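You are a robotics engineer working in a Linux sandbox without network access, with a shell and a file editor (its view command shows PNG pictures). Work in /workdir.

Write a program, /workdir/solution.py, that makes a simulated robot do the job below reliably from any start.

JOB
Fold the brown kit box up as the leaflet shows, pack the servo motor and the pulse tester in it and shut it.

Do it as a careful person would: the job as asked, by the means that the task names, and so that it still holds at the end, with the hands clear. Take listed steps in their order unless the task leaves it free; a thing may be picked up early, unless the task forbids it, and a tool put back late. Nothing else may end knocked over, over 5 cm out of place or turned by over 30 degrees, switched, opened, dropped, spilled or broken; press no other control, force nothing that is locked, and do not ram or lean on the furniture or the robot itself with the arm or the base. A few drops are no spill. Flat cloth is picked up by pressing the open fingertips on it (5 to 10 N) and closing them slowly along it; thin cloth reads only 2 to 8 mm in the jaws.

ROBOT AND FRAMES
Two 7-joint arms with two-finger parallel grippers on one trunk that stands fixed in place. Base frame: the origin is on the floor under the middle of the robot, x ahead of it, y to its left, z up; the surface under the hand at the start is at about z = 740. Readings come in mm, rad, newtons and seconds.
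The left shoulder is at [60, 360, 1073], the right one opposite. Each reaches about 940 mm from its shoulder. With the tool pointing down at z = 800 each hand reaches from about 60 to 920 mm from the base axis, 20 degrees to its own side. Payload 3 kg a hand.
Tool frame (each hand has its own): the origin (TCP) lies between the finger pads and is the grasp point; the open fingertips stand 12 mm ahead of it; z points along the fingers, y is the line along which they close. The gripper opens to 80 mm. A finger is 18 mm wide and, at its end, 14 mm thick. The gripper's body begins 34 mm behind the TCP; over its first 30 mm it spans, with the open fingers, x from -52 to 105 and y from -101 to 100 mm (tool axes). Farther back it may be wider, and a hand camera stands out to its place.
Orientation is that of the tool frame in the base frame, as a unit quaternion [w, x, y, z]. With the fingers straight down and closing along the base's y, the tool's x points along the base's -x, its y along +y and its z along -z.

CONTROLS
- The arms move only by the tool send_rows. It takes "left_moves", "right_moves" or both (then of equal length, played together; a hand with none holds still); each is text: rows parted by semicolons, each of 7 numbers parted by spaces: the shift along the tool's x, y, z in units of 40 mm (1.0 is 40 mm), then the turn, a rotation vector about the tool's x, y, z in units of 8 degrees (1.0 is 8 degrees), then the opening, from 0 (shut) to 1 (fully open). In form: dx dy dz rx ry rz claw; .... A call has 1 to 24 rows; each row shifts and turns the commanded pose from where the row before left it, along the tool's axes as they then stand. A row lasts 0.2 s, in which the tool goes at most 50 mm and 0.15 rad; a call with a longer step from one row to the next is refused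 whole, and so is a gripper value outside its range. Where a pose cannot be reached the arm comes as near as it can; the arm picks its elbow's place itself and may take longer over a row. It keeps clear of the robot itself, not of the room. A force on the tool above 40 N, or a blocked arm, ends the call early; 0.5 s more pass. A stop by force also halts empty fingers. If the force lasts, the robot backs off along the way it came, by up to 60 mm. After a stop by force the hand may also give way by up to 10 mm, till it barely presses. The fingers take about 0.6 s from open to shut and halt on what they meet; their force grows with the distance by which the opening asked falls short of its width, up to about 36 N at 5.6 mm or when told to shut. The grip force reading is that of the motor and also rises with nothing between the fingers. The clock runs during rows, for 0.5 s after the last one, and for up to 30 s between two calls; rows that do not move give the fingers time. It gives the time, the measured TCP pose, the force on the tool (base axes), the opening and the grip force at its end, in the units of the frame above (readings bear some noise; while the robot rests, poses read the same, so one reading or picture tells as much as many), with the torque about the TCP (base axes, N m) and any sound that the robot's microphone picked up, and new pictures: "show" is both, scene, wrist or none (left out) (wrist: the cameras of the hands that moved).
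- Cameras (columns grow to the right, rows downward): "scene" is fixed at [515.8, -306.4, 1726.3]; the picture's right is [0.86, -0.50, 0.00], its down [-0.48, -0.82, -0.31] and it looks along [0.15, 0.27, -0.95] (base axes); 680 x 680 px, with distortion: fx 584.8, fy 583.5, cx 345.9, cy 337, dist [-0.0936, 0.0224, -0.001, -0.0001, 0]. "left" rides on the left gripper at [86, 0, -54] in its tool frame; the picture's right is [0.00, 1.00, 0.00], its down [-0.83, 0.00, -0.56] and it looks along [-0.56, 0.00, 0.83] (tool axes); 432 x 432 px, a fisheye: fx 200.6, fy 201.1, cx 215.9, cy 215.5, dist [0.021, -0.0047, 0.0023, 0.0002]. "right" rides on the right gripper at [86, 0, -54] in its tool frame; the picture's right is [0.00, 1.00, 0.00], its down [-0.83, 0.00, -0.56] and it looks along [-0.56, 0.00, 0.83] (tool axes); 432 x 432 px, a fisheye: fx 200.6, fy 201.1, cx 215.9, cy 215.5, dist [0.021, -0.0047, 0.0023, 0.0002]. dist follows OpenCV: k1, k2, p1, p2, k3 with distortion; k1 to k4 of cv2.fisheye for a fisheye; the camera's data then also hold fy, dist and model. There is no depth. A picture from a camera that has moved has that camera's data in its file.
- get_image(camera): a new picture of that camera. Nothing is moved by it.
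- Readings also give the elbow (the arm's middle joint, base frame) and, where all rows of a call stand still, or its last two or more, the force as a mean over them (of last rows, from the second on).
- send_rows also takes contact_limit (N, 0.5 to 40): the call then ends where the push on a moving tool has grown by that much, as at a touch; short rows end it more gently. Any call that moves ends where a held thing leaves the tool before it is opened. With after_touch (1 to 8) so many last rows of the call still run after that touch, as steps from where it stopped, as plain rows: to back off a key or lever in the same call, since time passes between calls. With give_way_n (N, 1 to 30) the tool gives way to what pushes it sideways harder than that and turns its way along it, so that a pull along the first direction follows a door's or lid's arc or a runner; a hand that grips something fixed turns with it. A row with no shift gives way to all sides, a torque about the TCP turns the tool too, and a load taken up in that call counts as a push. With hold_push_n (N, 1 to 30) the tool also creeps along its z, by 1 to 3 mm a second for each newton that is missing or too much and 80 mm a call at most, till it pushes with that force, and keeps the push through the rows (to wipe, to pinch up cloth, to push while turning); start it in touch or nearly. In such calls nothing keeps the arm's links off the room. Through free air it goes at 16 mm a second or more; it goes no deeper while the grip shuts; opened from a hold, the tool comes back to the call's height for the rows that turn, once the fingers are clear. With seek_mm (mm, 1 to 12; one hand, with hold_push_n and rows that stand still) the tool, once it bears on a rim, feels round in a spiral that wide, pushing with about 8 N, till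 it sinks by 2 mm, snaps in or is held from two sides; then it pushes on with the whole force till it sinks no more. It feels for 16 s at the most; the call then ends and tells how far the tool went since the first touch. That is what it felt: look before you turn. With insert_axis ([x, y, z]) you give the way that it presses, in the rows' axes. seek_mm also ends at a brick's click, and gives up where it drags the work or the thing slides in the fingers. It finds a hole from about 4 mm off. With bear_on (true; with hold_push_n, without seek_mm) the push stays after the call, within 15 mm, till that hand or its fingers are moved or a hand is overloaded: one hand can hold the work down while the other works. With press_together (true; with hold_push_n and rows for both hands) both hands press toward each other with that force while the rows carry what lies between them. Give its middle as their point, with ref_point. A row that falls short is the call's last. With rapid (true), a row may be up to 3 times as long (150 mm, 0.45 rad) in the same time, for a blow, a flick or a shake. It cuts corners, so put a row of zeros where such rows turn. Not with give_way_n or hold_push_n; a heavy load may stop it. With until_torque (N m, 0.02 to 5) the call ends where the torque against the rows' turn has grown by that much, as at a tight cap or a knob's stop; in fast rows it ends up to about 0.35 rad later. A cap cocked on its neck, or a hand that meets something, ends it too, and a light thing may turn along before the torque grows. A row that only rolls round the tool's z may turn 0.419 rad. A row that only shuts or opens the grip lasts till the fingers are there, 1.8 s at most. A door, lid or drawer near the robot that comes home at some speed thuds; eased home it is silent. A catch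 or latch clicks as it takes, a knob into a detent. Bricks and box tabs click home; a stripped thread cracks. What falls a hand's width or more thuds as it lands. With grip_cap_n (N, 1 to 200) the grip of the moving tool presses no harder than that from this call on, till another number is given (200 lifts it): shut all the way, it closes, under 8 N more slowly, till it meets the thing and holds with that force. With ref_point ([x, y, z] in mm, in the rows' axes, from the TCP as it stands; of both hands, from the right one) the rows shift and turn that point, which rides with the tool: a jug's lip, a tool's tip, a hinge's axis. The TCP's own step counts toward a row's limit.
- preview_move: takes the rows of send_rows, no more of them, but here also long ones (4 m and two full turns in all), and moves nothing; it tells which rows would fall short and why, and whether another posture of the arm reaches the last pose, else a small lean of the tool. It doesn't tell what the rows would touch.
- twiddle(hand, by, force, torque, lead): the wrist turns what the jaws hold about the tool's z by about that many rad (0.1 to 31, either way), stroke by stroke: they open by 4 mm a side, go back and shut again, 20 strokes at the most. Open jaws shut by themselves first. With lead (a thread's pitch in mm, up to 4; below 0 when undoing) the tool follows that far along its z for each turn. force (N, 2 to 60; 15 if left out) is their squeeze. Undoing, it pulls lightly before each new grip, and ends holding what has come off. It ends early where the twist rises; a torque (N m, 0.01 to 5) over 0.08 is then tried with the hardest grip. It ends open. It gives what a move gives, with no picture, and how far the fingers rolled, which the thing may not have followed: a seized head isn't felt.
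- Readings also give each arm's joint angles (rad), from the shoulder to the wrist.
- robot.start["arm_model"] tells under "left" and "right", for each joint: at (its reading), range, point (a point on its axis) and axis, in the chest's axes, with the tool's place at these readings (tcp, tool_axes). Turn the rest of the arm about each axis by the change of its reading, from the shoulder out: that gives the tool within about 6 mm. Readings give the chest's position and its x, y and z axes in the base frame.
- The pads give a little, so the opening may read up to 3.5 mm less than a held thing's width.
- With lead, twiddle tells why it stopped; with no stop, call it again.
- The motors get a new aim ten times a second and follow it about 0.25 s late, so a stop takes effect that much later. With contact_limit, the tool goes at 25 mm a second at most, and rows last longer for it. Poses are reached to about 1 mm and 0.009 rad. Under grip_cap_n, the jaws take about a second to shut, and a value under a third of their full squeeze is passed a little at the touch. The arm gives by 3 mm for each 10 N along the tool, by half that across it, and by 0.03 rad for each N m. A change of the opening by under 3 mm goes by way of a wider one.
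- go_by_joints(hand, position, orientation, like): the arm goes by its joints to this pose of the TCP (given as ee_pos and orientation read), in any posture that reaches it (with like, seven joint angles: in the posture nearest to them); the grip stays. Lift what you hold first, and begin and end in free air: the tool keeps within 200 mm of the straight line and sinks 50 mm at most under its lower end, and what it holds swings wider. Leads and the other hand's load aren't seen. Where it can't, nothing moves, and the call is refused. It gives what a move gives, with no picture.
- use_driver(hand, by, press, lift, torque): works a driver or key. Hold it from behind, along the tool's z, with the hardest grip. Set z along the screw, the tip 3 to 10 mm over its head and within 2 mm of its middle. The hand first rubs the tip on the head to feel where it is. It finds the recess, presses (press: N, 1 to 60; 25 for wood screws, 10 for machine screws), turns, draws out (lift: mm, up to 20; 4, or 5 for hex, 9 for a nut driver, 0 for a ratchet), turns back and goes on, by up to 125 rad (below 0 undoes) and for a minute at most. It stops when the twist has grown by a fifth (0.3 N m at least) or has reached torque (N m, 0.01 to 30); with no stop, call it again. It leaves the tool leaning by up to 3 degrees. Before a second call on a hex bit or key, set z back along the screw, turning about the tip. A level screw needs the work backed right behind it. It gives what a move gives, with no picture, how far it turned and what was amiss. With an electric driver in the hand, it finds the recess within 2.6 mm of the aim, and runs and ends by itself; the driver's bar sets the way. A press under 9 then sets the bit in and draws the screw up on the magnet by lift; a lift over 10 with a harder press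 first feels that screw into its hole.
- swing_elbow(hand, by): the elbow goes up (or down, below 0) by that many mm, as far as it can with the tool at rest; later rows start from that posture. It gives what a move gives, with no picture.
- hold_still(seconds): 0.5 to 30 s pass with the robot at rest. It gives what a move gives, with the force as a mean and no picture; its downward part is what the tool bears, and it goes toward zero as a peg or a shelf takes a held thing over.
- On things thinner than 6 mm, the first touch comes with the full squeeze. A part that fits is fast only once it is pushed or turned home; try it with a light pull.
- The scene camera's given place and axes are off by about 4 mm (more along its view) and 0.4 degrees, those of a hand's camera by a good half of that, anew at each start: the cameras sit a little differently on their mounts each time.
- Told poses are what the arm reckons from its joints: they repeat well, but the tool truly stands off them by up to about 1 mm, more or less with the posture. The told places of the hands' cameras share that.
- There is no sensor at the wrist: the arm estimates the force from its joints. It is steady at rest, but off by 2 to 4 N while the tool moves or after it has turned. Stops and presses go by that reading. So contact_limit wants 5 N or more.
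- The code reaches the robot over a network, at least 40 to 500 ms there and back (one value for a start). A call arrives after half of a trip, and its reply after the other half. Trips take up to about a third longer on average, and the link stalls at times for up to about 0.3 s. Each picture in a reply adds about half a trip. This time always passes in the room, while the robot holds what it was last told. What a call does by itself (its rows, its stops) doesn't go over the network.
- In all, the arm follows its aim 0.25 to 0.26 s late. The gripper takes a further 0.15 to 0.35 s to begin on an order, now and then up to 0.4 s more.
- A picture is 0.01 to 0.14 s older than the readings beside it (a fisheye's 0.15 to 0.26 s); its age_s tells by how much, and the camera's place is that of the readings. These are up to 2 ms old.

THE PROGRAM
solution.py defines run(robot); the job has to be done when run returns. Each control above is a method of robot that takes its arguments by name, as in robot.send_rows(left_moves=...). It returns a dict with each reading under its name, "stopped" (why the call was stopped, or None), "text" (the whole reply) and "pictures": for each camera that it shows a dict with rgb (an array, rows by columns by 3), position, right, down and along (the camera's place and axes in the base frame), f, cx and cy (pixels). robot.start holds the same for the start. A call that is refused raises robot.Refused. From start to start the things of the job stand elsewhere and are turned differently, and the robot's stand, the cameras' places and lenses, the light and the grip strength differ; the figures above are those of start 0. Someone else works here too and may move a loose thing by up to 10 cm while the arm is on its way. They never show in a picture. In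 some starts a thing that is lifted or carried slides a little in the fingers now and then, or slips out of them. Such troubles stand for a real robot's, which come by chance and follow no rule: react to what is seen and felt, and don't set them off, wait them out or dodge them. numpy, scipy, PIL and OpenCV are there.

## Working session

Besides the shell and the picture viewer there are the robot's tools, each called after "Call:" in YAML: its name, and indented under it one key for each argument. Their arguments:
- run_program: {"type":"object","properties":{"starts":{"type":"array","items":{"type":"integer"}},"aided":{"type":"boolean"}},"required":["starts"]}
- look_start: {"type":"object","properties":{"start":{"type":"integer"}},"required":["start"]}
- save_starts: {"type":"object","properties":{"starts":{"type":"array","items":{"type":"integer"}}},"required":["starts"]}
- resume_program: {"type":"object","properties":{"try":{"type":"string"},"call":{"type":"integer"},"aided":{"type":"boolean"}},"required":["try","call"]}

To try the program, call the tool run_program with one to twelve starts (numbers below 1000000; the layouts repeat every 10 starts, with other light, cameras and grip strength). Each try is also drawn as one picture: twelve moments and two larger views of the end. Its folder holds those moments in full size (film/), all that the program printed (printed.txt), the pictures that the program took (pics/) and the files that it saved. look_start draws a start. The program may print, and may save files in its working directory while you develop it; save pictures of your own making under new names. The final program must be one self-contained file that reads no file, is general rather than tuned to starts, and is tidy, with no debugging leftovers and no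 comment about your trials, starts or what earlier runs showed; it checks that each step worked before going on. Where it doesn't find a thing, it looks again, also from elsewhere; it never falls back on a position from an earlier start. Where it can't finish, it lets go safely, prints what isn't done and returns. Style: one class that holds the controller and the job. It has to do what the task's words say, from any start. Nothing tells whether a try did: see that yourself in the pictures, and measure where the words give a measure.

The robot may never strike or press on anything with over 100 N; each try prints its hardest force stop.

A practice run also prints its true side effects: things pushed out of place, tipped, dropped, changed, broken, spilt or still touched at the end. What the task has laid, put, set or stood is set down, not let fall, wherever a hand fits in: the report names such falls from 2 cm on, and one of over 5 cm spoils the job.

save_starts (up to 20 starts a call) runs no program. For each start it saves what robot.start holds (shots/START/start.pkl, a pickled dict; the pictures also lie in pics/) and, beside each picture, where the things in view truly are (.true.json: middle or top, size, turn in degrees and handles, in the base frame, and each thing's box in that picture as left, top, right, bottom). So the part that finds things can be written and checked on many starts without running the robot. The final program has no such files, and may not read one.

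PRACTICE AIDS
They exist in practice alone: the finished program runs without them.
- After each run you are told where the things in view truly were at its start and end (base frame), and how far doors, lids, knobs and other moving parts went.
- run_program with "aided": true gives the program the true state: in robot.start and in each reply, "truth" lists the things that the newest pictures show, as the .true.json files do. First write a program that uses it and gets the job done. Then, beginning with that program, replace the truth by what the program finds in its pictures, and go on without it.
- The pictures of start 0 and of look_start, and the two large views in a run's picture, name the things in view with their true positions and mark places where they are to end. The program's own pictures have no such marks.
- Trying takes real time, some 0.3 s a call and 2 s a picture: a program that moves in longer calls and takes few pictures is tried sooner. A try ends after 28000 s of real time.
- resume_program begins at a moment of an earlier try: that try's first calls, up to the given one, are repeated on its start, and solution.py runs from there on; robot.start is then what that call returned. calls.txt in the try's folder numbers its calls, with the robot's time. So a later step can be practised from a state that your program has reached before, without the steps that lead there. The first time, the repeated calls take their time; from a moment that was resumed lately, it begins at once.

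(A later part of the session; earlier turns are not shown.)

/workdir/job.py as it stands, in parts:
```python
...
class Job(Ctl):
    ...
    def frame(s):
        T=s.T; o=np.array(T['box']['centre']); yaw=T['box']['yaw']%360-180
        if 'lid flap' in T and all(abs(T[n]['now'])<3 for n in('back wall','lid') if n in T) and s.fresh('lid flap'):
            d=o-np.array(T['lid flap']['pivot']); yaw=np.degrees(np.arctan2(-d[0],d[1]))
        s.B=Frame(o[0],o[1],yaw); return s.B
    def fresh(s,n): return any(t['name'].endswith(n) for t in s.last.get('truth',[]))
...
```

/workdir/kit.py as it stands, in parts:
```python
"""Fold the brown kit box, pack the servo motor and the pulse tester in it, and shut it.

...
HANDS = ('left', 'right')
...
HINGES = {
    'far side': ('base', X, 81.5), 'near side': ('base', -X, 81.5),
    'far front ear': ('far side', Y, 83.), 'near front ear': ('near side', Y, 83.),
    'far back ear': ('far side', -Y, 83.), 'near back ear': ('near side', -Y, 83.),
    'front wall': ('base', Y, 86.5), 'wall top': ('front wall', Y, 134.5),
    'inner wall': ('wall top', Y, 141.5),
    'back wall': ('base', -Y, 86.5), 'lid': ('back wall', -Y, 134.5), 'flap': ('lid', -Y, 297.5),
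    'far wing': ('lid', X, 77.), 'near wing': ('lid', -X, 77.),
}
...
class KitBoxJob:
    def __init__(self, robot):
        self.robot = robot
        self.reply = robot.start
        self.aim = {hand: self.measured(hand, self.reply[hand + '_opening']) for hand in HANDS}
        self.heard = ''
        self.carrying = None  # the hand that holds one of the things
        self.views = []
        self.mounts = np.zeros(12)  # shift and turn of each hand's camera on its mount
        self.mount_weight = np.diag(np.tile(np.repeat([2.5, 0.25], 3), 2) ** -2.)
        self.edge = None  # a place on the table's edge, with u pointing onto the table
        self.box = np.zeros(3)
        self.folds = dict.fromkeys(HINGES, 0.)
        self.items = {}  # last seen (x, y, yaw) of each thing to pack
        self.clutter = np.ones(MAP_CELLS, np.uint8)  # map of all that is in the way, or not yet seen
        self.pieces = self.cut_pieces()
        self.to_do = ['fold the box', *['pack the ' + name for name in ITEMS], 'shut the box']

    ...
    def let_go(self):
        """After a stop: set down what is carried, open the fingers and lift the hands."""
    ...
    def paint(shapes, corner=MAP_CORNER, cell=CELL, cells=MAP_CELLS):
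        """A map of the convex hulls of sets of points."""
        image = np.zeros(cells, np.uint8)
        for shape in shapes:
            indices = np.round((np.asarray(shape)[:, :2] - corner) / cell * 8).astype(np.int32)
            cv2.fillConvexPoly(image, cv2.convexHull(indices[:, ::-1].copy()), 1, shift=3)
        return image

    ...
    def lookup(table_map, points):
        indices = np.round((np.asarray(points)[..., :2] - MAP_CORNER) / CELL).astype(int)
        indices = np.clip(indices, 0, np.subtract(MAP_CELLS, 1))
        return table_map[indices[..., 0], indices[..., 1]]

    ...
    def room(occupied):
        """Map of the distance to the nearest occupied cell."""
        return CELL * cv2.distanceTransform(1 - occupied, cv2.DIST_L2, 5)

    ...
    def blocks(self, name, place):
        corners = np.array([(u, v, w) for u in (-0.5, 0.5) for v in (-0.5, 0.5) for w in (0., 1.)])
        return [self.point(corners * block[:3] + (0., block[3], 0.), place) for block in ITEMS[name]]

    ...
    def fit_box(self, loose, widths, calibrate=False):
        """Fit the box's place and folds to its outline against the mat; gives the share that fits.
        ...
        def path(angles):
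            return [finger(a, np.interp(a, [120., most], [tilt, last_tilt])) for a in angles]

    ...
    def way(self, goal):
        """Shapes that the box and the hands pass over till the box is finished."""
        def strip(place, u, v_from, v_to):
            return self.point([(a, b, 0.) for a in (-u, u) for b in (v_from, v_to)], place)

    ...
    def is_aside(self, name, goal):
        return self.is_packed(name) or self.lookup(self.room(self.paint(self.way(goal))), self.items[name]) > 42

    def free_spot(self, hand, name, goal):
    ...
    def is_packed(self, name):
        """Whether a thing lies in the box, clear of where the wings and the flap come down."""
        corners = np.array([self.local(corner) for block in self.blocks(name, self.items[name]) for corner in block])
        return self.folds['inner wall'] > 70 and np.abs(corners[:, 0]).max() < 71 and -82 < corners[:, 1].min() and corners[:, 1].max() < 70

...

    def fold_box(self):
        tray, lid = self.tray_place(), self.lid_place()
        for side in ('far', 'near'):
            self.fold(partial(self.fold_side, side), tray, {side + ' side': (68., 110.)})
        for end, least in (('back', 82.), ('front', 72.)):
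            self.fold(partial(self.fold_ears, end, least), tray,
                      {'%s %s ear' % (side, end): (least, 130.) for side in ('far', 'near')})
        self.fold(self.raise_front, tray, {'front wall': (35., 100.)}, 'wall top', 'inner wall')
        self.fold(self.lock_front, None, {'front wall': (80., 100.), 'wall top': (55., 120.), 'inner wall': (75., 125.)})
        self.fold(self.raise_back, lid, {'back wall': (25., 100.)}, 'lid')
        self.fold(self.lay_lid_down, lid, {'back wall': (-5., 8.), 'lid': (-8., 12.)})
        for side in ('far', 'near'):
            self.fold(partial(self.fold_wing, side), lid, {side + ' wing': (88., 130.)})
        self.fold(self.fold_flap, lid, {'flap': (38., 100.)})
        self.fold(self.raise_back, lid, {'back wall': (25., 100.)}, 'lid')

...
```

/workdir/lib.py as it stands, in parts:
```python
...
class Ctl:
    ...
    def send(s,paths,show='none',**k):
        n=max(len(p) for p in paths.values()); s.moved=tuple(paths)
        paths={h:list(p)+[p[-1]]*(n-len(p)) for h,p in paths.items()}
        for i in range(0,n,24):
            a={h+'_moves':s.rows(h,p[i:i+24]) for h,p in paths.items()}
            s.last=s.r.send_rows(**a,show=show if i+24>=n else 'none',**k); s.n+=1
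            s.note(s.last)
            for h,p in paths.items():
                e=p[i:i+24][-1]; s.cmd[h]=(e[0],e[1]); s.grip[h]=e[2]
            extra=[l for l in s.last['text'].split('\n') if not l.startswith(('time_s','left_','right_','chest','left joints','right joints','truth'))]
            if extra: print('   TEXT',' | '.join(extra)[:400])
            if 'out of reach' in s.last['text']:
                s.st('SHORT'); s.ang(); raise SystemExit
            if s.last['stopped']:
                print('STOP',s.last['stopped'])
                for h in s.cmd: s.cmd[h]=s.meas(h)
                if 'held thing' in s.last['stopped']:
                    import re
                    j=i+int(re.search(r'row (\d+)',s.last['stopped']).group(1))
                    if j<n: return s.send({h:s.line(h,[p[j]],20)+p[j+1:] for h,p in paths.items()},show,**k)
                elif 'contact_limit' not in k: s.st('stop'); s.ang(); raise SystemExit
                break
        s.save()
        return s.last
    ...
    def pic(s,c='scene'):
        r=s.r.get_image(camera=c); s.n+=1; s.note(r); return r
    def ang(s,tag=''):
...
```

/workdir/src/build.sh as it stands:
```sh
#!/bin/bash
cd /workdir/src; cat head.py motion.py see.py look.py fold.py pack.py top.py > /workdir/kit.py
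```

View /workdir/v/s.png

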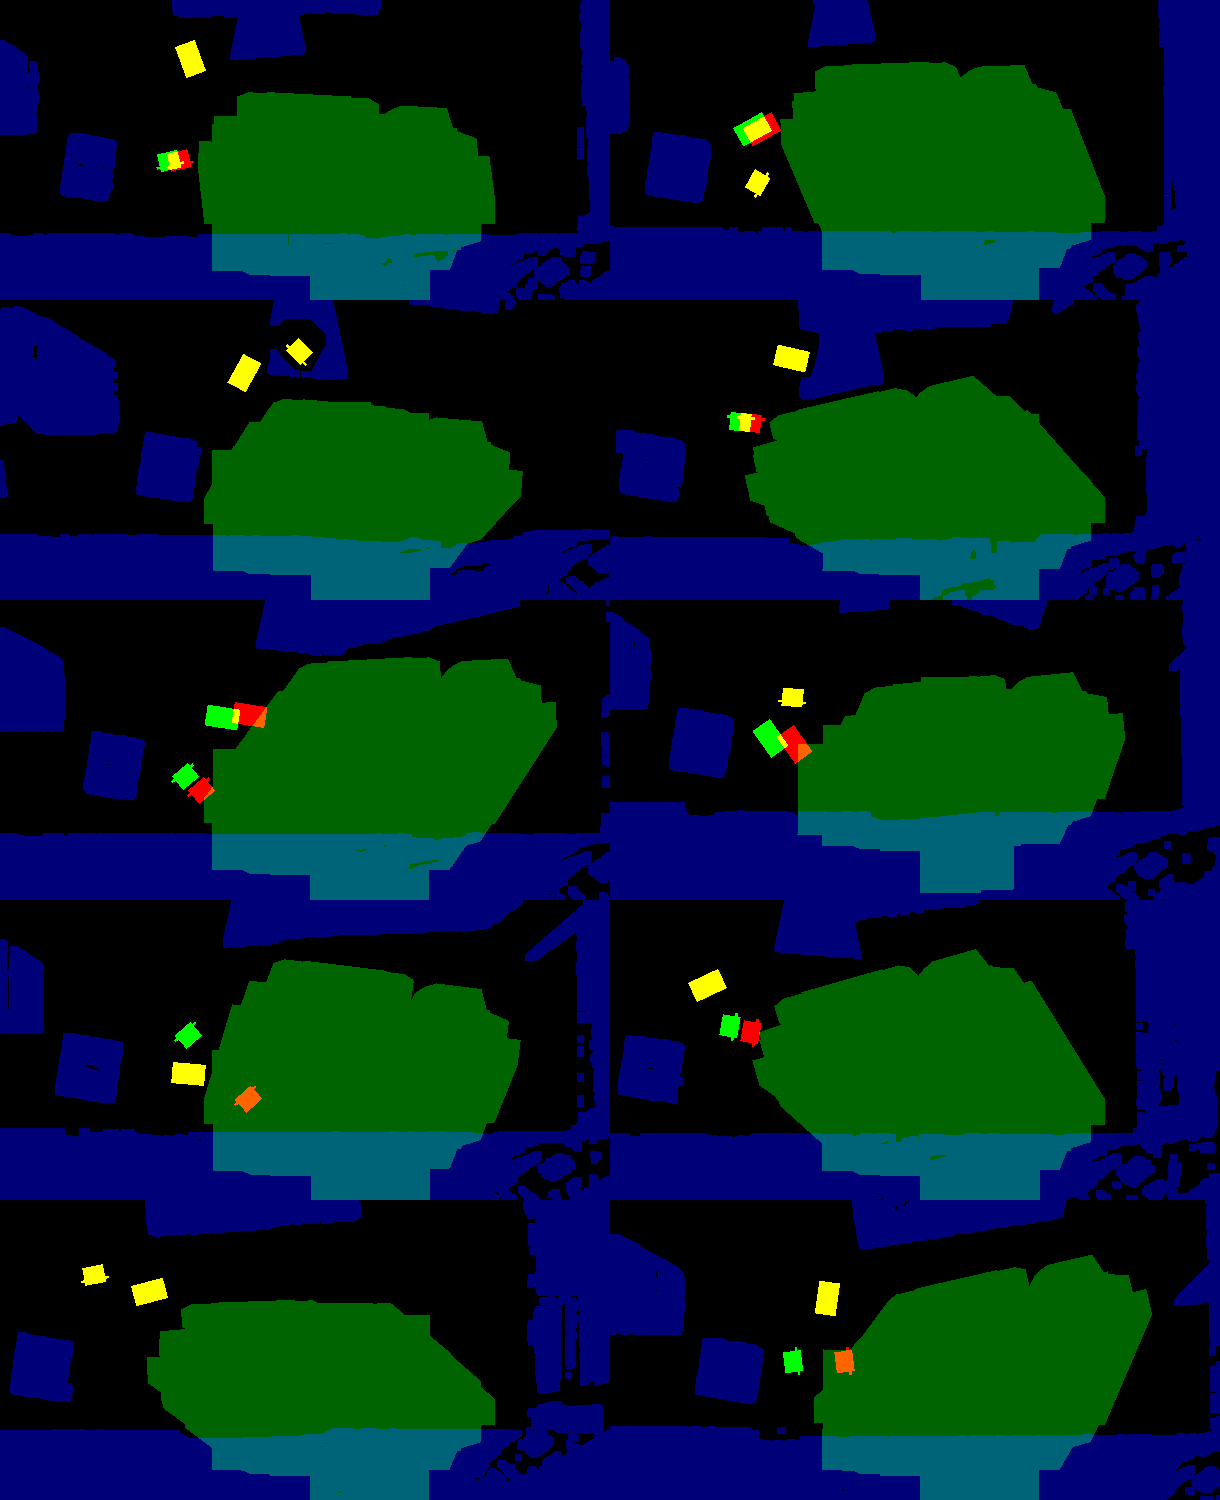

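```bash
cd /workdir/src
python3 - <<'EOF'
p='pack.py'; s=open(p).read()
s=s.replace('''        return self.is_packed(name) or self.lookup(self.room(self.paint(self.way(goal))), self.items[name]) > 42
''','''        outline = self.paint(self.blocks(name, self.items[name])) > 0
        return self.is_packed(name) or self.room(self.paint(self.way(goal)))[outline].min() > 3
''')
open(p,'w').write(s)
EOF
./build.sh; cd ..; python3 tv2.py | cut -c1-200
cat > dev.py <<'EOF'
import sys, pickle, glob, time, traceback
from kit import *
np.set_printoptions(precision=1,suppress=True,linewidth=220)
SHORT={n:''.join(w[0] for w in n.split()) for n in HINGES}; SHORT.update({'flap':'flap','lid':'lid','far wing':'fwing','near wing':'nwing'})
def myname(n):
    n=n.replace('brown kit box','').strip() or 'box'
    return n.replace('left','far').replace('right','near').replace('lid flap','flap').replace('lid wing','wing')
class Spy:
    def __init__(s,robot,n=0):
        s.r=robot; s.start=robot.start; s.Refused=robot.Refused; s.n=n; s.T={}; s.fresh=set(); s.note(robot.start)
    def note(s,rep):
        s.fresh=set()
        for t in rep.get('truth',[]) or []: s.T[myname(t['name'])]=t; s.fresh.add(myname(t['name']))
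    def __getattr__(s,name):
        def call(**k):
            s.n+=1
            rep=getattr(s.r,name)(**k); s.note(rep)
            if name=='get_image': return rep
            fr=[f.name for f in traceback.extract_stack()[:-1] if f.filename.endswith('kit.py') and f.name not in('send','move','go','run','work','achieve','attempt','fold','fold_box')]
            o=f"  [{s.n} t={rep['time_s']:.0f}] {'>'.join(fr[-2:])}"
            for h in HANDS:
                if h+'_moves' in k or k.get('hand')==h: o+=f" {h[0]}{np.array(rep[h+'_ee_pos'])} F{np.array(rep[h+'_wrist_force'])} o{rep[h+'_opening']:.0f}"
            extra=[l for l in rep['text'].split('\n') if l and not l.startswith(('time_s','left_','right_','chest','left joints','right joints','truth'))]
            print(o,' | '.join(extra)[:300])
            return rep
        return call
class Dev(KitBoxJob):
    use_truth=True; skip=0; stop_after=999; scene=()
    def __init__(s,robot,n=0):
        super().__init__(Spy(robot,n)); s.aided='truth' in robot.start; s.top=0; s.depth=0
    def state(s): return {k:pickle.loads(pickle.dumps(getattr(s,k))) for k in('aim','mounts','mount_weight','edge','box','folds','items','clutter')}
    def true_box(s):
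        b=s.robot.T['box']; return np.array(b['centre'][:2]+[b['yaw']%360-180])
    def true_folds(s): return {n:s.robot.T[n]['now'] if n in s.robot.T else 0. for n in HINGES}
    def snap(s,*hands):
        super().snap(*hands); s.seen=set(s.robot.fresh); s.shot=s.robot.n
    def dump(s,kind,before,**k):
        pickle.dump(dict(kind=kind,state=before,pictures={HANDS[v['mount'].start//6]:v['lens'] for v in s.views},T=s.robot.T,seen=s.seen,**k),open('%s_%04d_%s.pkl'%(kind,s.shot,k.get('name','x')[:1]),'wb'))
    def read_box(s,changed):
        before=s.state(); t0=time.process_time()
        if s.aided:
            for cam in('scene','left','right'):
                if (set(changed)|{'box'})-s.seen: s.robot.get_image(camera=cam); s.seen|=s.robot.fresh
        s.dump('box',before,changed=changed)
        if s.aided and s.use_truth:
            s.folds=s.true_folds(); s.box=s.true_box()
            share=s.fit_box((),(5.,3.,3.),calibrate=max(map(abs,s.folds.values()))<3); d=s.box-s.true_box()
            s.folds=s.true_folds()
            if np.abs(d*(1,1,2.5)).max()>3.5: s.box=s.true_box()
            print('LOOK share %.2f'%share,'err',d,'missing',set(changed)-s.seen)
        else: super().read_box(changed)
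        print('BOX',s.box,' '.join('%s=%.0f'%(SHORT[n],a) for n,a in s.folds.items() if abs(a)>1.5),'cpu %.1f'%(time.process_time()-t0))
        if s.aided and not s.use_truth:
            T=s.true_folds(); print('ERR',s.box-s.true_box(),' '.join('%s:%+.0f%s'%(SHORT[n],a-T[n],'' if n in s.seen else '?') for n,a in s.folds.items() if abs(a-T[n])>2.5))
    def see_item(s,name):
        s.dump('item',s.state(),name=name)
        ok=super().see_item(name); o=f'ITEM {name} {ok} {s.items.get(name)}'
        if s.aided and name in s.seen:
            t=s.robot.T[name]; tr=np.array(t['centre'][:2]+[t['yaw']],float); o+=f' truth {tr} tilt {t["tilt"]}'
            if s.use_truth and len(s.views)==1 and(not ok or np.linalg.norm(s.items[name][:2]-tr[:2])>4 or abs((s.items[name][2]-tr[2]+90)%180-90)>12):
                s.items[name]=tr; ok=True; o+=' OVERRIDE'
        print(o); return ok
    def find_blank(s):
        if s.skip: return
        super().find_blank(); print('EDGE',s.edge,'BOX',s.box,s.true_box() if s.aided else '')
    def find_items(s,*names):
        if s.depth==0 and s.top<s.skip: return
        super().find_items(*names)
    def achieve(s,task,done,action,check):
        if s.depth==0:
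            s.top+=1
            if s.top<s.skip: return
            if s.top>s.stop_after: raise SystemExit
            pickle.dump((s.robot.n,s.state()),open('top_%02d.pkl'%s.top,'wb'))
            print(f'=== step {s.top} at call {s.robot.n}: {task}')
        else: print('==',task)
        s.depth+=1
        try: super().achieve(task,done,action,check)
        finally: s.depth-=1
def play(robot,resume=None,cls=Dev,**k):
    sys.stdout=open('log.txt','w',buffering=1); n=0
    if resume: n,state=pickle.load(open(glob.glob('/workdir/runs/%s*/top_%02d.pkl'%resume)[0],'rb'))
    j=cls(robot,n); j.__dict__.update(k)
    if resume: j.__dict__.update(state); j.skip=resume[1]
    try: j.run()
    except SystemExit: pass
    except Exception: traceback.print_exc(file=sys.stdout); j.let_go()
    sys.stdout=sys.__stdout__
EOF
cat > solution.py <<'EOF'
import sys
sys.path.insert(0,'/workdir')
import dev
def run(robot): dev.play(robot,stop_after=2)
EOF
```

```text
0 | servo motor [675. 140. 103.] left reach True grasp [-77.  66.] | pulse tester [ 881.  118. -160.] left reach False grasp [-160.   66.]
1 | servo motor [632. 201. 151.] left reach True grasp [-29.  66.] | pulse tester [740. 195. -61.] left reach True grasp [-61.  66.] -> [740. 214.]
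2 | pulse tester [853.  10. 151.] left reach False grasp [-29.  66.] | servo motor [893. -98.  45.] right reach False grasp [45. 66.]
3 | servo motor [756. 218. -95.] left reach True grasp [-95.  66.] | pulse tester [ 882.  136. -103.] left reach False grasp [-103.   66.]
4 | servo motor [620.  98. -50.] left reach True grasp [-50.  66.] -> [648. 130.] | pulse tester [769.   0. -99.] left reach False grasp [-99.  66.] -> [764.  54.]
5 | pulse tester [ 710.  130. -145.] left reach True grasp [-145.   66.] -> [722. 178.] | servo motor [801. 134.  85.] left reach True grasp [-95.  66.]
6 | pulse tester [651. 122.  85.] left reach True grasp [-95.  66.] | servo motor [603.   4. -48.] left reach True grasp [-48.  66.] -> [730. 124.]
7 | servo motor [734. 214. 170.] left reach True grasp [-10.  66.] -> [746. 256.] | pulse tester [828. 304. 115.] left reach True grasp [-65.  66.]
8 | pulse tester [815. 200. -75.] left reach True grasp [-75.  66.] | servo motor [846. 310. 101.] left reach False grasp [-79.  66.]
9 | servo motor [ 676.   27. -173.] left reach True grasp [ 7. 66.] -> [676. 130.] | pulse tester [802.  64. 172.] left reach False grasp [-8. 66.]
```

Call:
run_program:
  starts: [0,4,5,7]
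  aided: true

```text
start 0: the program ran to its end; ended at 106 s after 43 calls; force stops 0; side effects: none; picture: runs/033_start0/film.png
truly, at the start (base frame, mm): brown kit box middle [680.0, -113.0, 741.0], turned 177.0 degrees; servo motor middle [675.0, 140.0, 750.0], turned 103.0 degrees; brown kit box inside top [680.0, -115.0, 743.0], turned 177.0 degrees; pulse tester middle [881.0, 118.0, 750.0], turned -160.0 degrees; brown kit box right back ear middle [569.0, -218.0, 741.0], turned to 0.0 degrees (shut 90.0, open 0.0); brown kit box right lid wing middle [574.0, -328.0, 741.0], turned to 0.0 degrees (shut 90.0, open 0.0); brown kit box lid middle [670.0, -329.0, 741.0], turned to 0.0 degrees (shut 90.0, open 0.0); brown kit box back wall middle [675.0, -224.0, 741.0], turned to -0.0 degrees (shut 90.0, open 0.0); brown kit box right side middle [574.0, -108.0, 741.0], turned to 0.0 degrees (shut 90.0, open 0.0); brown kit box lid flap middle [666.0, -430.0, 741.0], turned to 0.0 degrees (shut 90.0, open 0.0); brown kit box left lid wing middle [765.0, -336.0, 741.0], turned to 0.0 degrees (shut 90.0, open 0.0); brown kit box left back ear middle [780.0, -228.0, 741.0], turned to 0.0 degrees (shut 90.0, open 0.0); clogged carbon filter middle [660.0, 310.0, 754.0], turned -99.0 degrees; brown kit box right front ear middle [579.0, 4.0, 741.0], turned to -0.0 degrees (shut 90.0, open 0.0); brown kit box left side middle [785.0, -118.0, 741.0], turned to 0.0 degrees (shut 90.0, open 0.0); brown kit box front wall middle [685.0, -2.0, 741.0], turned to -0.0 degrees (shut 90.0, open 0.0)
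truly, at the end (base frame, mm): brown kit box middle [577.0, -126.0, 741.0], turned 179.0 degrees; servo motor middle [675.0, 140.0, 750.0], turned 103.0 degrees; brown kit box inside top [576.0, -128.0, 743.0], turned 179.0 degrees; pulse tester middle [881.0, 118.0, 750.0], turned -160.0 degrees; brown kit box lid middle [573.0, -343.0, 742.0], turned to -0.0 degrees (shut 90.0, open 0.0); brown kit box left front ear middle [669.0, -16.0, 764.0], turned to -10.3 degrees (shut 90.0, open 0.0); brown kit box front wall middle [578.0, -16.0, 742.0], turned to 0.1 degrees (shut 90.0, open 0.0); brown kit box wall top middle [579.0, 12.0, 742.0], turned to -0.1 degrees (shut 90.0, open 0.0); brown kit box left side middle [662.0, -128.0, 765.0], turned to 80.2 degrees (shut 90.0, open 0.0); brown kit box right front ear middle [488.0, -13.0, 764.0], turned to -10.6 degrees (shut 90.0, open 0.0); brown kit box right side middle [491.0, -125.0, 765.0], turned to 80.5 degrees (shut 90.0, open 0.0); brown kit box inner wall middle [579.0, 39.0, 742.0], turned to 0.2 degrees (shut 90.0, open 0.0); brown kit box left lid wing middle [668.0, -347.0, 742.0], turned to 0.0 degrees (shut 90.0, open 0.0); brown kit box back wall middle [575.0, -237.0, 742.0], turned to 0.0 degrees (shut 90.0, open 0.0); brown kit box left back ear middle [665.0, -238.0, 764.0], turned to -10.3 degrees (shut 90.0, open 0.0); brown kit box right lid wing middle [477.0, -344.0, 742.0], turned to 0.0 degrees (shut 90.0, open 0.0)
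truly, parts that move: brown kit box right back ear turns from 90 (shut) to 0 (open) degrees: 0 at the start, -25.3 to 0.1 on the way, -10.6 at the end; brown kit box right lid wing turns from 90 (shut) to 0 (open) degrees: 0 at the start, 0 to 0 on the way, 0 at the end; brown kit box lid turns from 90 (shut) to 0 (open) degrees: 0 at the start, -0.8 to 0.2 on the way, -0 at the end; brown kit box back wall turns from 90 (shut) to 0 (open) degrees: -0 at the start, -1.8 to 0.2 on the way, 0 at the end; brown kit box right side turns from 90 (shut) to 0 (open) degrees: 0 at the start, 0 to 145.8 on the way, 80.5 at the end; brown kit box lid flap turns from 90 (shut) to 0 (open) degrees: 0 at the start, 0 to 0 on the way, -0 at the end; brown kit box left lid wing turns from 90 (shut) to 0 (open) degrees: 0 at the start, 0 to 0 on the way, 0 at the end; brown kit box left back ear turns from 90 (shut) to 0 (open) degrees: 0 at the start, -27.2 to 0.1 on the way, -10.3 at the end

start 4: the program ran to its end; ended at 194 s after 90 calls; force stops 0; side effects: none; picture: runs/033_start4/film.png
truly, at the start (base frame, mm): brown kit box middle [750.0, -248.0, 741.0], turned -177.0 degrees; servo motor middle [620.0, 98.0, 750.0], turned -50.0 degrees; brown kit box inside top [750.0, -250.0, 743.0], turned -177.0 degrees; pulse tester middle [769.0, 0.0, 750.0], turned -99.0 degrees; clogged carbon filter middle [660.0, 260.0, 754.0], turned -99.0 degrees; brown kit box right back ear middle [651.0, -364.0, 741.0], turned to 0.0 degrees (shut 90.0, open 0.0); brown kit box right side middle [645.0, -254.0, 741.0], turned to 0.0 degrees (shut 90.0, open 0.0); brown kit box right lid wing middle [667.0, -472.0, 741.0], turned to 0.0 degrees (shut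 90.0, open 0.0); brown kit box back wall middle [757.0, -358.0, 741.0], turned to -0.0 degrees (shut 90.0, open 0.0); brown kit box lid middle [762.0, -464.0, 741.0], turned to 0.0 degrees (shut 90.0, open 0.0); brown kit box right front ear middle [639.0, -141.0, 741.0], turned to -0.0 degrees (shut 90.0, open 0.0); white knob nut middle [800.0, 365.0, 823.0], turned -90.0 degrees; brown kit box inner wall middle [741.0, -83.0, 741.0], turned to 0.0 degrees (shut 90.0, open 0.0); brown kit box front wall middle [744.0, -137.0, 741.0], turned to -0.0 degrees (shut 90.0, open 0.0); brown kit box lid flap middle [768.0, -565.0, 741.0], turned to 0.0 degrees (shut 90.0, open 0.0); brown kit box left back ear middle [862.0, -352.0, 741.0], turned to 0.0 degrees (shut 90.0, open 0.0)
truly, at the end (base frame, mm): brown kit box middle [577.0, -125.0, 742.0], turned 179.0 degrees; servo motor middle [649.0, 131.0, 750.0], turned -47.0 degrees; brown kit box inside top [577.0, -127.0, 743.0], turned 179.0 degrees; pulse tester middle [762.0, 56.0, 750.0], turned -99.0 degrees; brown kit box lid middle [575.0, -341.0, 742.0], turned to -0.1 degrees (shut 90.0, open 0.0); brown kit box left front ear middle [670.0, -14.0, 764.0], turned to -10.3 degrees (shut 90.0, open 0.0); brown kit box front wall middle [579.0, -14.0, 742.0], turned to -0.0 degrees (shut 90.0, open 0.0); brown kit box wall top middle [579.0, 13.0, 742.0], turned to -0.2 degrees (shut 90.0, open 0.0); brown kit box left side middle [663.0, -126.0, 765.0], turned to 79.6 degrees (shut 90.0, open 0.0); brown kit box right front ear middle [486.0, -12.0, 764.0], turned to -15.2 degrees (shut 90.0, open 0.0); brown kit box right side middle [492.0, -124.0, 765.0], turned to 80.7 degrees (shut 90.0, open 0.0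); brown kit box left lid wing middle [670.0, -346.0, 742.0], turned to 0.0 degrees (shut 90.0, open 0.0); brown kit box inner wall middle [580.0, 40.0, 742.0], turned to 0.2 degrees (shut 90.0, open 0.0); brown kit box back wall middle [576.0, -236.0, 742.0], turned to 0.1 degrees (shut 90.0, open 0.0); brown kit box left back ear middle [667.0, -236.0, 764.0], turned to -10.4 degrees (shut 90.0, open 0.0); brown kit box right lid wing middle [479.0, -343.0, 742.0], turned to 0.0 degrees (shut 90.0, open 0.0)
truly, parts that move: brown kit box right back ear turns from 90 (shut) to 0 (open) degrees: 0 at the start, -30.1 to 0.1 on the way, -15.2 at the end; brown kit box right side turns from 90 (shut) to 0 (open) degrees: 0 at the start, 0 to 147.7 on the way, 80.7 at the end; brown kit box right lid wing turns from 90 (shut) to 0 (open) degrees: 0 at the start, 0 to 0 on the way, 0 at the end; brown kit box back wall turns from 90 (shut) to 0 (open) degrees: -0 at the start, -1.7 to 0.2 on the way, 0.1 at the end; brown kit box lid turns from 90 (shut) to 0 (open) degrees: 0 at the start, -0.7 to 0.1 on the way, -0.1 at the end; brown kit box right front ear turns from 90 (shut) to 0 (open) degrees: -0 at the start, -30.1 to 0.1 on the way, -15.2 at the end; brown kit box inner wall turns from 90 (shut) to 0 (open) degrees: 0 at the start, 0 to 0.3 on the way, 0.2 at the end; brown kit box front wall turns from 90 (shut) to 0 (open) degrees: -0 at the start, -0 to 2.1 on the way, -0 at the end
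/workdir/kit.py:388: RuntimeWarning: overflow encountered in multiply
  return CELL * cv2.distanceTransform(1 - occupied, cv2.DIST_L2, 5)

start 5: the program ran to its end; ended at 140 s after 56 calls; force stops 0; side effects: none; picture: runs/033_start5/film.png
truly, at the start (base frame, mm): brown kit box middle [709.0, -165.0, 741.0], turned -174.0 degrees; servo motor middle [801.0, 134.0, 750.0], turned 85.0 degrees; brown kit box inside top [709.0, -167.0, 743.0], turned -174.0 degrees; pulse tester middle [710.0, 130.0, 750.0], turned -145.0 degrees; brown kit box right back ear middle [615.0, -285.0, 741.0], turned to 0.0 degrees (shut 90.0, open 0.0); brown kit box right side middle [604.0, -176.0, 741.0], turned to 0.0 degrees (shut 90.0, open 0.0); brown kit box right lid wing middle [636.0, -393.0, 741.0], turned to 0.0 degrees (shut 90.0, open 0.0); brown kit box right front ear middle [593.0, -64.0, 741.0], turned to -0.0 degrees (shut 90.0, open 0.0); brown kit box back wall middle [720.0, -276.0, 741.0], turned to -0.0 degrees (shut 90.0, open 0.0); clogged carbon filter middle [710.0, 310.0, 754.0], turned -99.0 degrees; brown kit box lid middle [730.0, -381.0, 741.0], turned to 0.0 degrees (shut 90.0, open 0.0); brown kit box front wall middle [698.0, -55.0, 741.0], turned to -0.0 degrees (shut 90.0, open 0.0); white knob nut middle [850.0, 415.0, 823.0], turned -90.0 degrees; brown kit box inner wall middle [693.0, -1.0, 741.0], turned to 0.0 degrees (shut 90.0, open 0.0); brown kit box wall top middle [695.0, -28.0, 741.0], turned to -0.0 degrees (shut 90.0, open 0.0); brown kit box left back ear middle [825.0, -265.0, 741.0], turned to 0.0 degrees (shut 90.0, open 0.0)
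truly, at the end (base frame, mm): brown kit box middle [628.0, -126.0, 741.0], turned 179.0 degrees; servo motor middle [801.0, 134.0, 750.0], turned 85.0 degrees; brown kit box inside top [628.0, -128.0, 743.0], turned 179.0 degrees; pulse tester middle [710.0, 183.0, 750.0], turned -144.0 degrees; brown kit box lid middle [626.0, -343.0, 742.0], turned to -0.0 degrees (shut 90.0, open 0.0); brown kit box left front ear middle [720.0, -15.0, 764.0], turned to -8.4 degrees (shut 90.0, open 0.0); brown kit box front wall middle [630.0, -16.0, 742.0], turned to 0.0 degrees (shut 90.0, open 0.0); brown kit box wall top middle [630.0, 12.0, 742.0], turned to -0.2 degrees (shut 90.0, open 0.0); brown kit box left side middle [714.0, -127.0, 765.0], turned to 79.7 degrees (shut 90.0, open 0.0); brown kit box right front ear middle [539.0, -13.0, 764.0], turned to -10.5 degrees (shut 90.0, open 0.0); brown kit box right side middle [543.0, -125.0, 765.0], turned to 80.3 degrees (shut 90.0, open 0.0); brown kit box left lid wing middle [721.0, -347.0, 742.0], turned to 0.0 degrees (shut 90.0, open 0.0); brown kit box inner wall middle [630.0, 39.0, 742.0], turned to 0.2 degrees (shut 90.0, open 0.0); brown kit box back wall middle [627.0, -237.0, 742.0], turned to 0.0 degrees (shut 90.0, open 0.0); brown kit box left back ear middle [717.0, -237.0, 764.0], turned to -8.4 degrees (shut 90.0, open 0.0); brown kit box right lid wing middle [530.0, -345.0, 742.0], turned to -0.0 degrees (shut 90.0, open 0.0)
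truly, parts that move: brown kit box right back ear turns from 90 (shut) to 0 (open) degrees: 0 at the start, -25.6 to 0.1 on the way, -10.4 at the end; brown kit box right side turns from 90 (shut) to 0 (open) degrees: 0 at the start, 0 to 145.9 on the way, 80.3 at the end; brown kit box right lid wing turns from 90 (shut) to 0 (open) degrees: 0 at the start, 0 to 0 on the way, -0 at the end; brown kit box right front ear turns from 90 (shut) to 0 (open) degrees: -0 at the start, -25.6 to -0 on the way, -10.5 at the end; brown kit box back wall turns from 90 (shut) to 0 (open) degrees: -0 at the start, -1.7 to 0.2 on the way, 0 at the end; brown kit box lid turns from 90 (shut) to 0 (open) degrees: 0 at the start, -0.7 to 0.2 on the way, -0 at the end; brown kit box front wall turns from 90 (shut) to 0 (open) degrees: -0 at the start, -0 to 2.3 on the way, 0 at the end; brown kit box inner wall turns from 90 (shut) to 0 (open) degrees: 0 at the start, 0 to 0.3 on the way, 0.2 at the end
/workdir/kit.py:388: RuntimeWarning: overflow encountered in multiply
  return CELL * cv2.distanceTransform(1 - occupied, cv2.DIST_L2, 5)

start 7: the program ran to its end; ended at 146 s after 58 calls; force stops 1, the hardest at 40 N; side effects: none; picture: runs/033_start7/film.png
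truly, at the start (base frame, mm): brown kit box middle [712.0, 0.0, 741.0], turned -164.0 degrees; servo motor middle [734.0, 214.0, 750.0], turned 170.0 degrees; brown kit box inside top [712.0, -2.0, 743.0], turned -164.0 degrees; pulse tester middle [828.0, 304.0, 750.0], turned 115.0 degrees; clogged carbon filter middle [660.0, 410.0, 754.0], turned -99.0 degrees; brown kit box inner wall middle [666.0, 158.0, 741.0], turned to 0.0 degrees (shut 90.0, open 0.0); brown kit box right back ear middle [641.0, -136.0, 741.0], turned to 0.0 degrees (shut 90.0, open 0.0); brown kit box wall top middle [673.0, 132.0, 741.0], turned to 0.0 degrees (shut 90.0, open 0.0); brown kit box right lid wing middle [681.0, -238.0, 741.0], turned to 0.0 degrees (shut 90.0, open 0.0); brown kit box right front ear middle [579.0, 78.0, 741.0], turned to -0.0 degrees (shut 90.0, open 0.0); white knob nut middle [800.0, 515.0, 823.0], turned -90.0 degrees; brown kit box right side middle [610.0, -30.0, 741.0], turned to -0.0 degrees (shut 90.0, open 0.0); brown kit box front wall middle [681.0, 106.0, 741.0], turned to -0.0 degrees (shut 90.0, open 0.0); brown kit box back wall middle [742.0, -107.0, 741.0], turned to -0.0 degrees (shut 90.0, open 0.0); brown kit box lid middle [772.0, -208.0, 741.0], turned to 0.0 degrees (shut 90.0, open 0.0); brown kit box left front ear middle [782.0, 137.0, 742.0], turned to 0.0 degrees (shut 90.0, open 0.0)
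truly, at the end (base frame, mm): brown kit box middle [579.0, -126.0, 742.0], turned 179.0 degrees; servo motor middle [743.0, 255.0, 750.0], turned 170.0 degrees; brown kit box inside top [579.0, -127.0, 743.0], turned 179.0 degrees; pulse tester middle [828.0, 304.0, 750.0], turned 115.0 degrees; brown kit box lid middle [577.0, -342.0, 742.0], turned to -0.0 degrees (shut 90.0, open 0.0); brown kit box left front ear middle [672.0, -15.0, 764.0], turned to -12.1 degrees (shut 90.0, open 0.0); brown kit box front wall middle [581.0, -15.0, 742.0], turned to -0.1 degrees (shut 90.0, open 0.0); brown kit box wall top middle [581.0, 13.0, 742.0], turned to -0.1 degrees (shut 90.0, open 0.0); brown kit box left side middle [665.0, -127.0, 765.0], turned to 81.0 degrees (shut 90.0, open 0.0); brown kit box right front ear middle [490.0, -12.0, 764.0], turned to -9.9 degrees (shut 90.0, open 0.0); brown kit box right side middle [494.0, -124.0, 765.0], turned to 80.2 degrees (shut 90.0, open 0.0); brown kit box left lid wing middle [672.0, -346.0, 742.0], turned to 0.0 degrees (shut 90.0, open 0.0); brown kit box inner wall middle [582.0, 40.0, 742.0], turned to 0.2 degrees (shut 90.0, open 0.0); brown kit box back wall middle [578.0, -236.0, 742.0], turned to 0.0 degrees (shut 90.0, open 0.0); brown kit box left back ear middle [669.0, -236.0, 764.0], turned to -12.1 degrees (shut 90.0, open 0.0); brown kit box right lid wing middle [481.0, -344.0, 742.0], turned to 0.0 degrees (shut 90.0, open 0.0)
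truly, parts that move: brown kit box inner wall turns from 90 (shut) to 0 (open) degrees: 0 at the start, 0 to 0.3 on the way, 0.2 at the end; brown kit box right back ear turns from 90 (shut) to 0 (open) degrees: 0 at the start, -23.7 to 0.1 on the way, -9.9 at the end; brown kit box wall top turns from 90 (shut) to 0 (open) degrees: 0 at the start, -0.2 to 0 on the way, -0.1 at the end; brown kit box right lid wing turns from 90 (shut) to 0 (open) degrees: 0 at the start, 0 to 0 on the way, 0 at the end; brown kit box right front ear turns from 90 (shut) to 0 (open) degrees: -0 at the start, -23.7 to -0 on the way, -9.9 at the end; brown kit box right side turns from 90 (shut) to 0 (open) degrees: -0 at the start, -0 to 145.2 on the way, 80.2 at the end; brown kit box front wall turns from 90 (shut) to 0 (open) degrees: -0 at the start, -0.1 to 3.8 on the way, -0.1 at the end; brown kit box back wall turns from 90 (shut) to 0 (open) degrees: -0 at the start, -1.8 to 0.2 on the way, 0 at the end
/workdir/kit.py:388: RuntimeWarning: overflow encountered in multiply
  return CELL * cv2.distanceTransform(1 - occupied, cv2.DIST_L2, 5)
```

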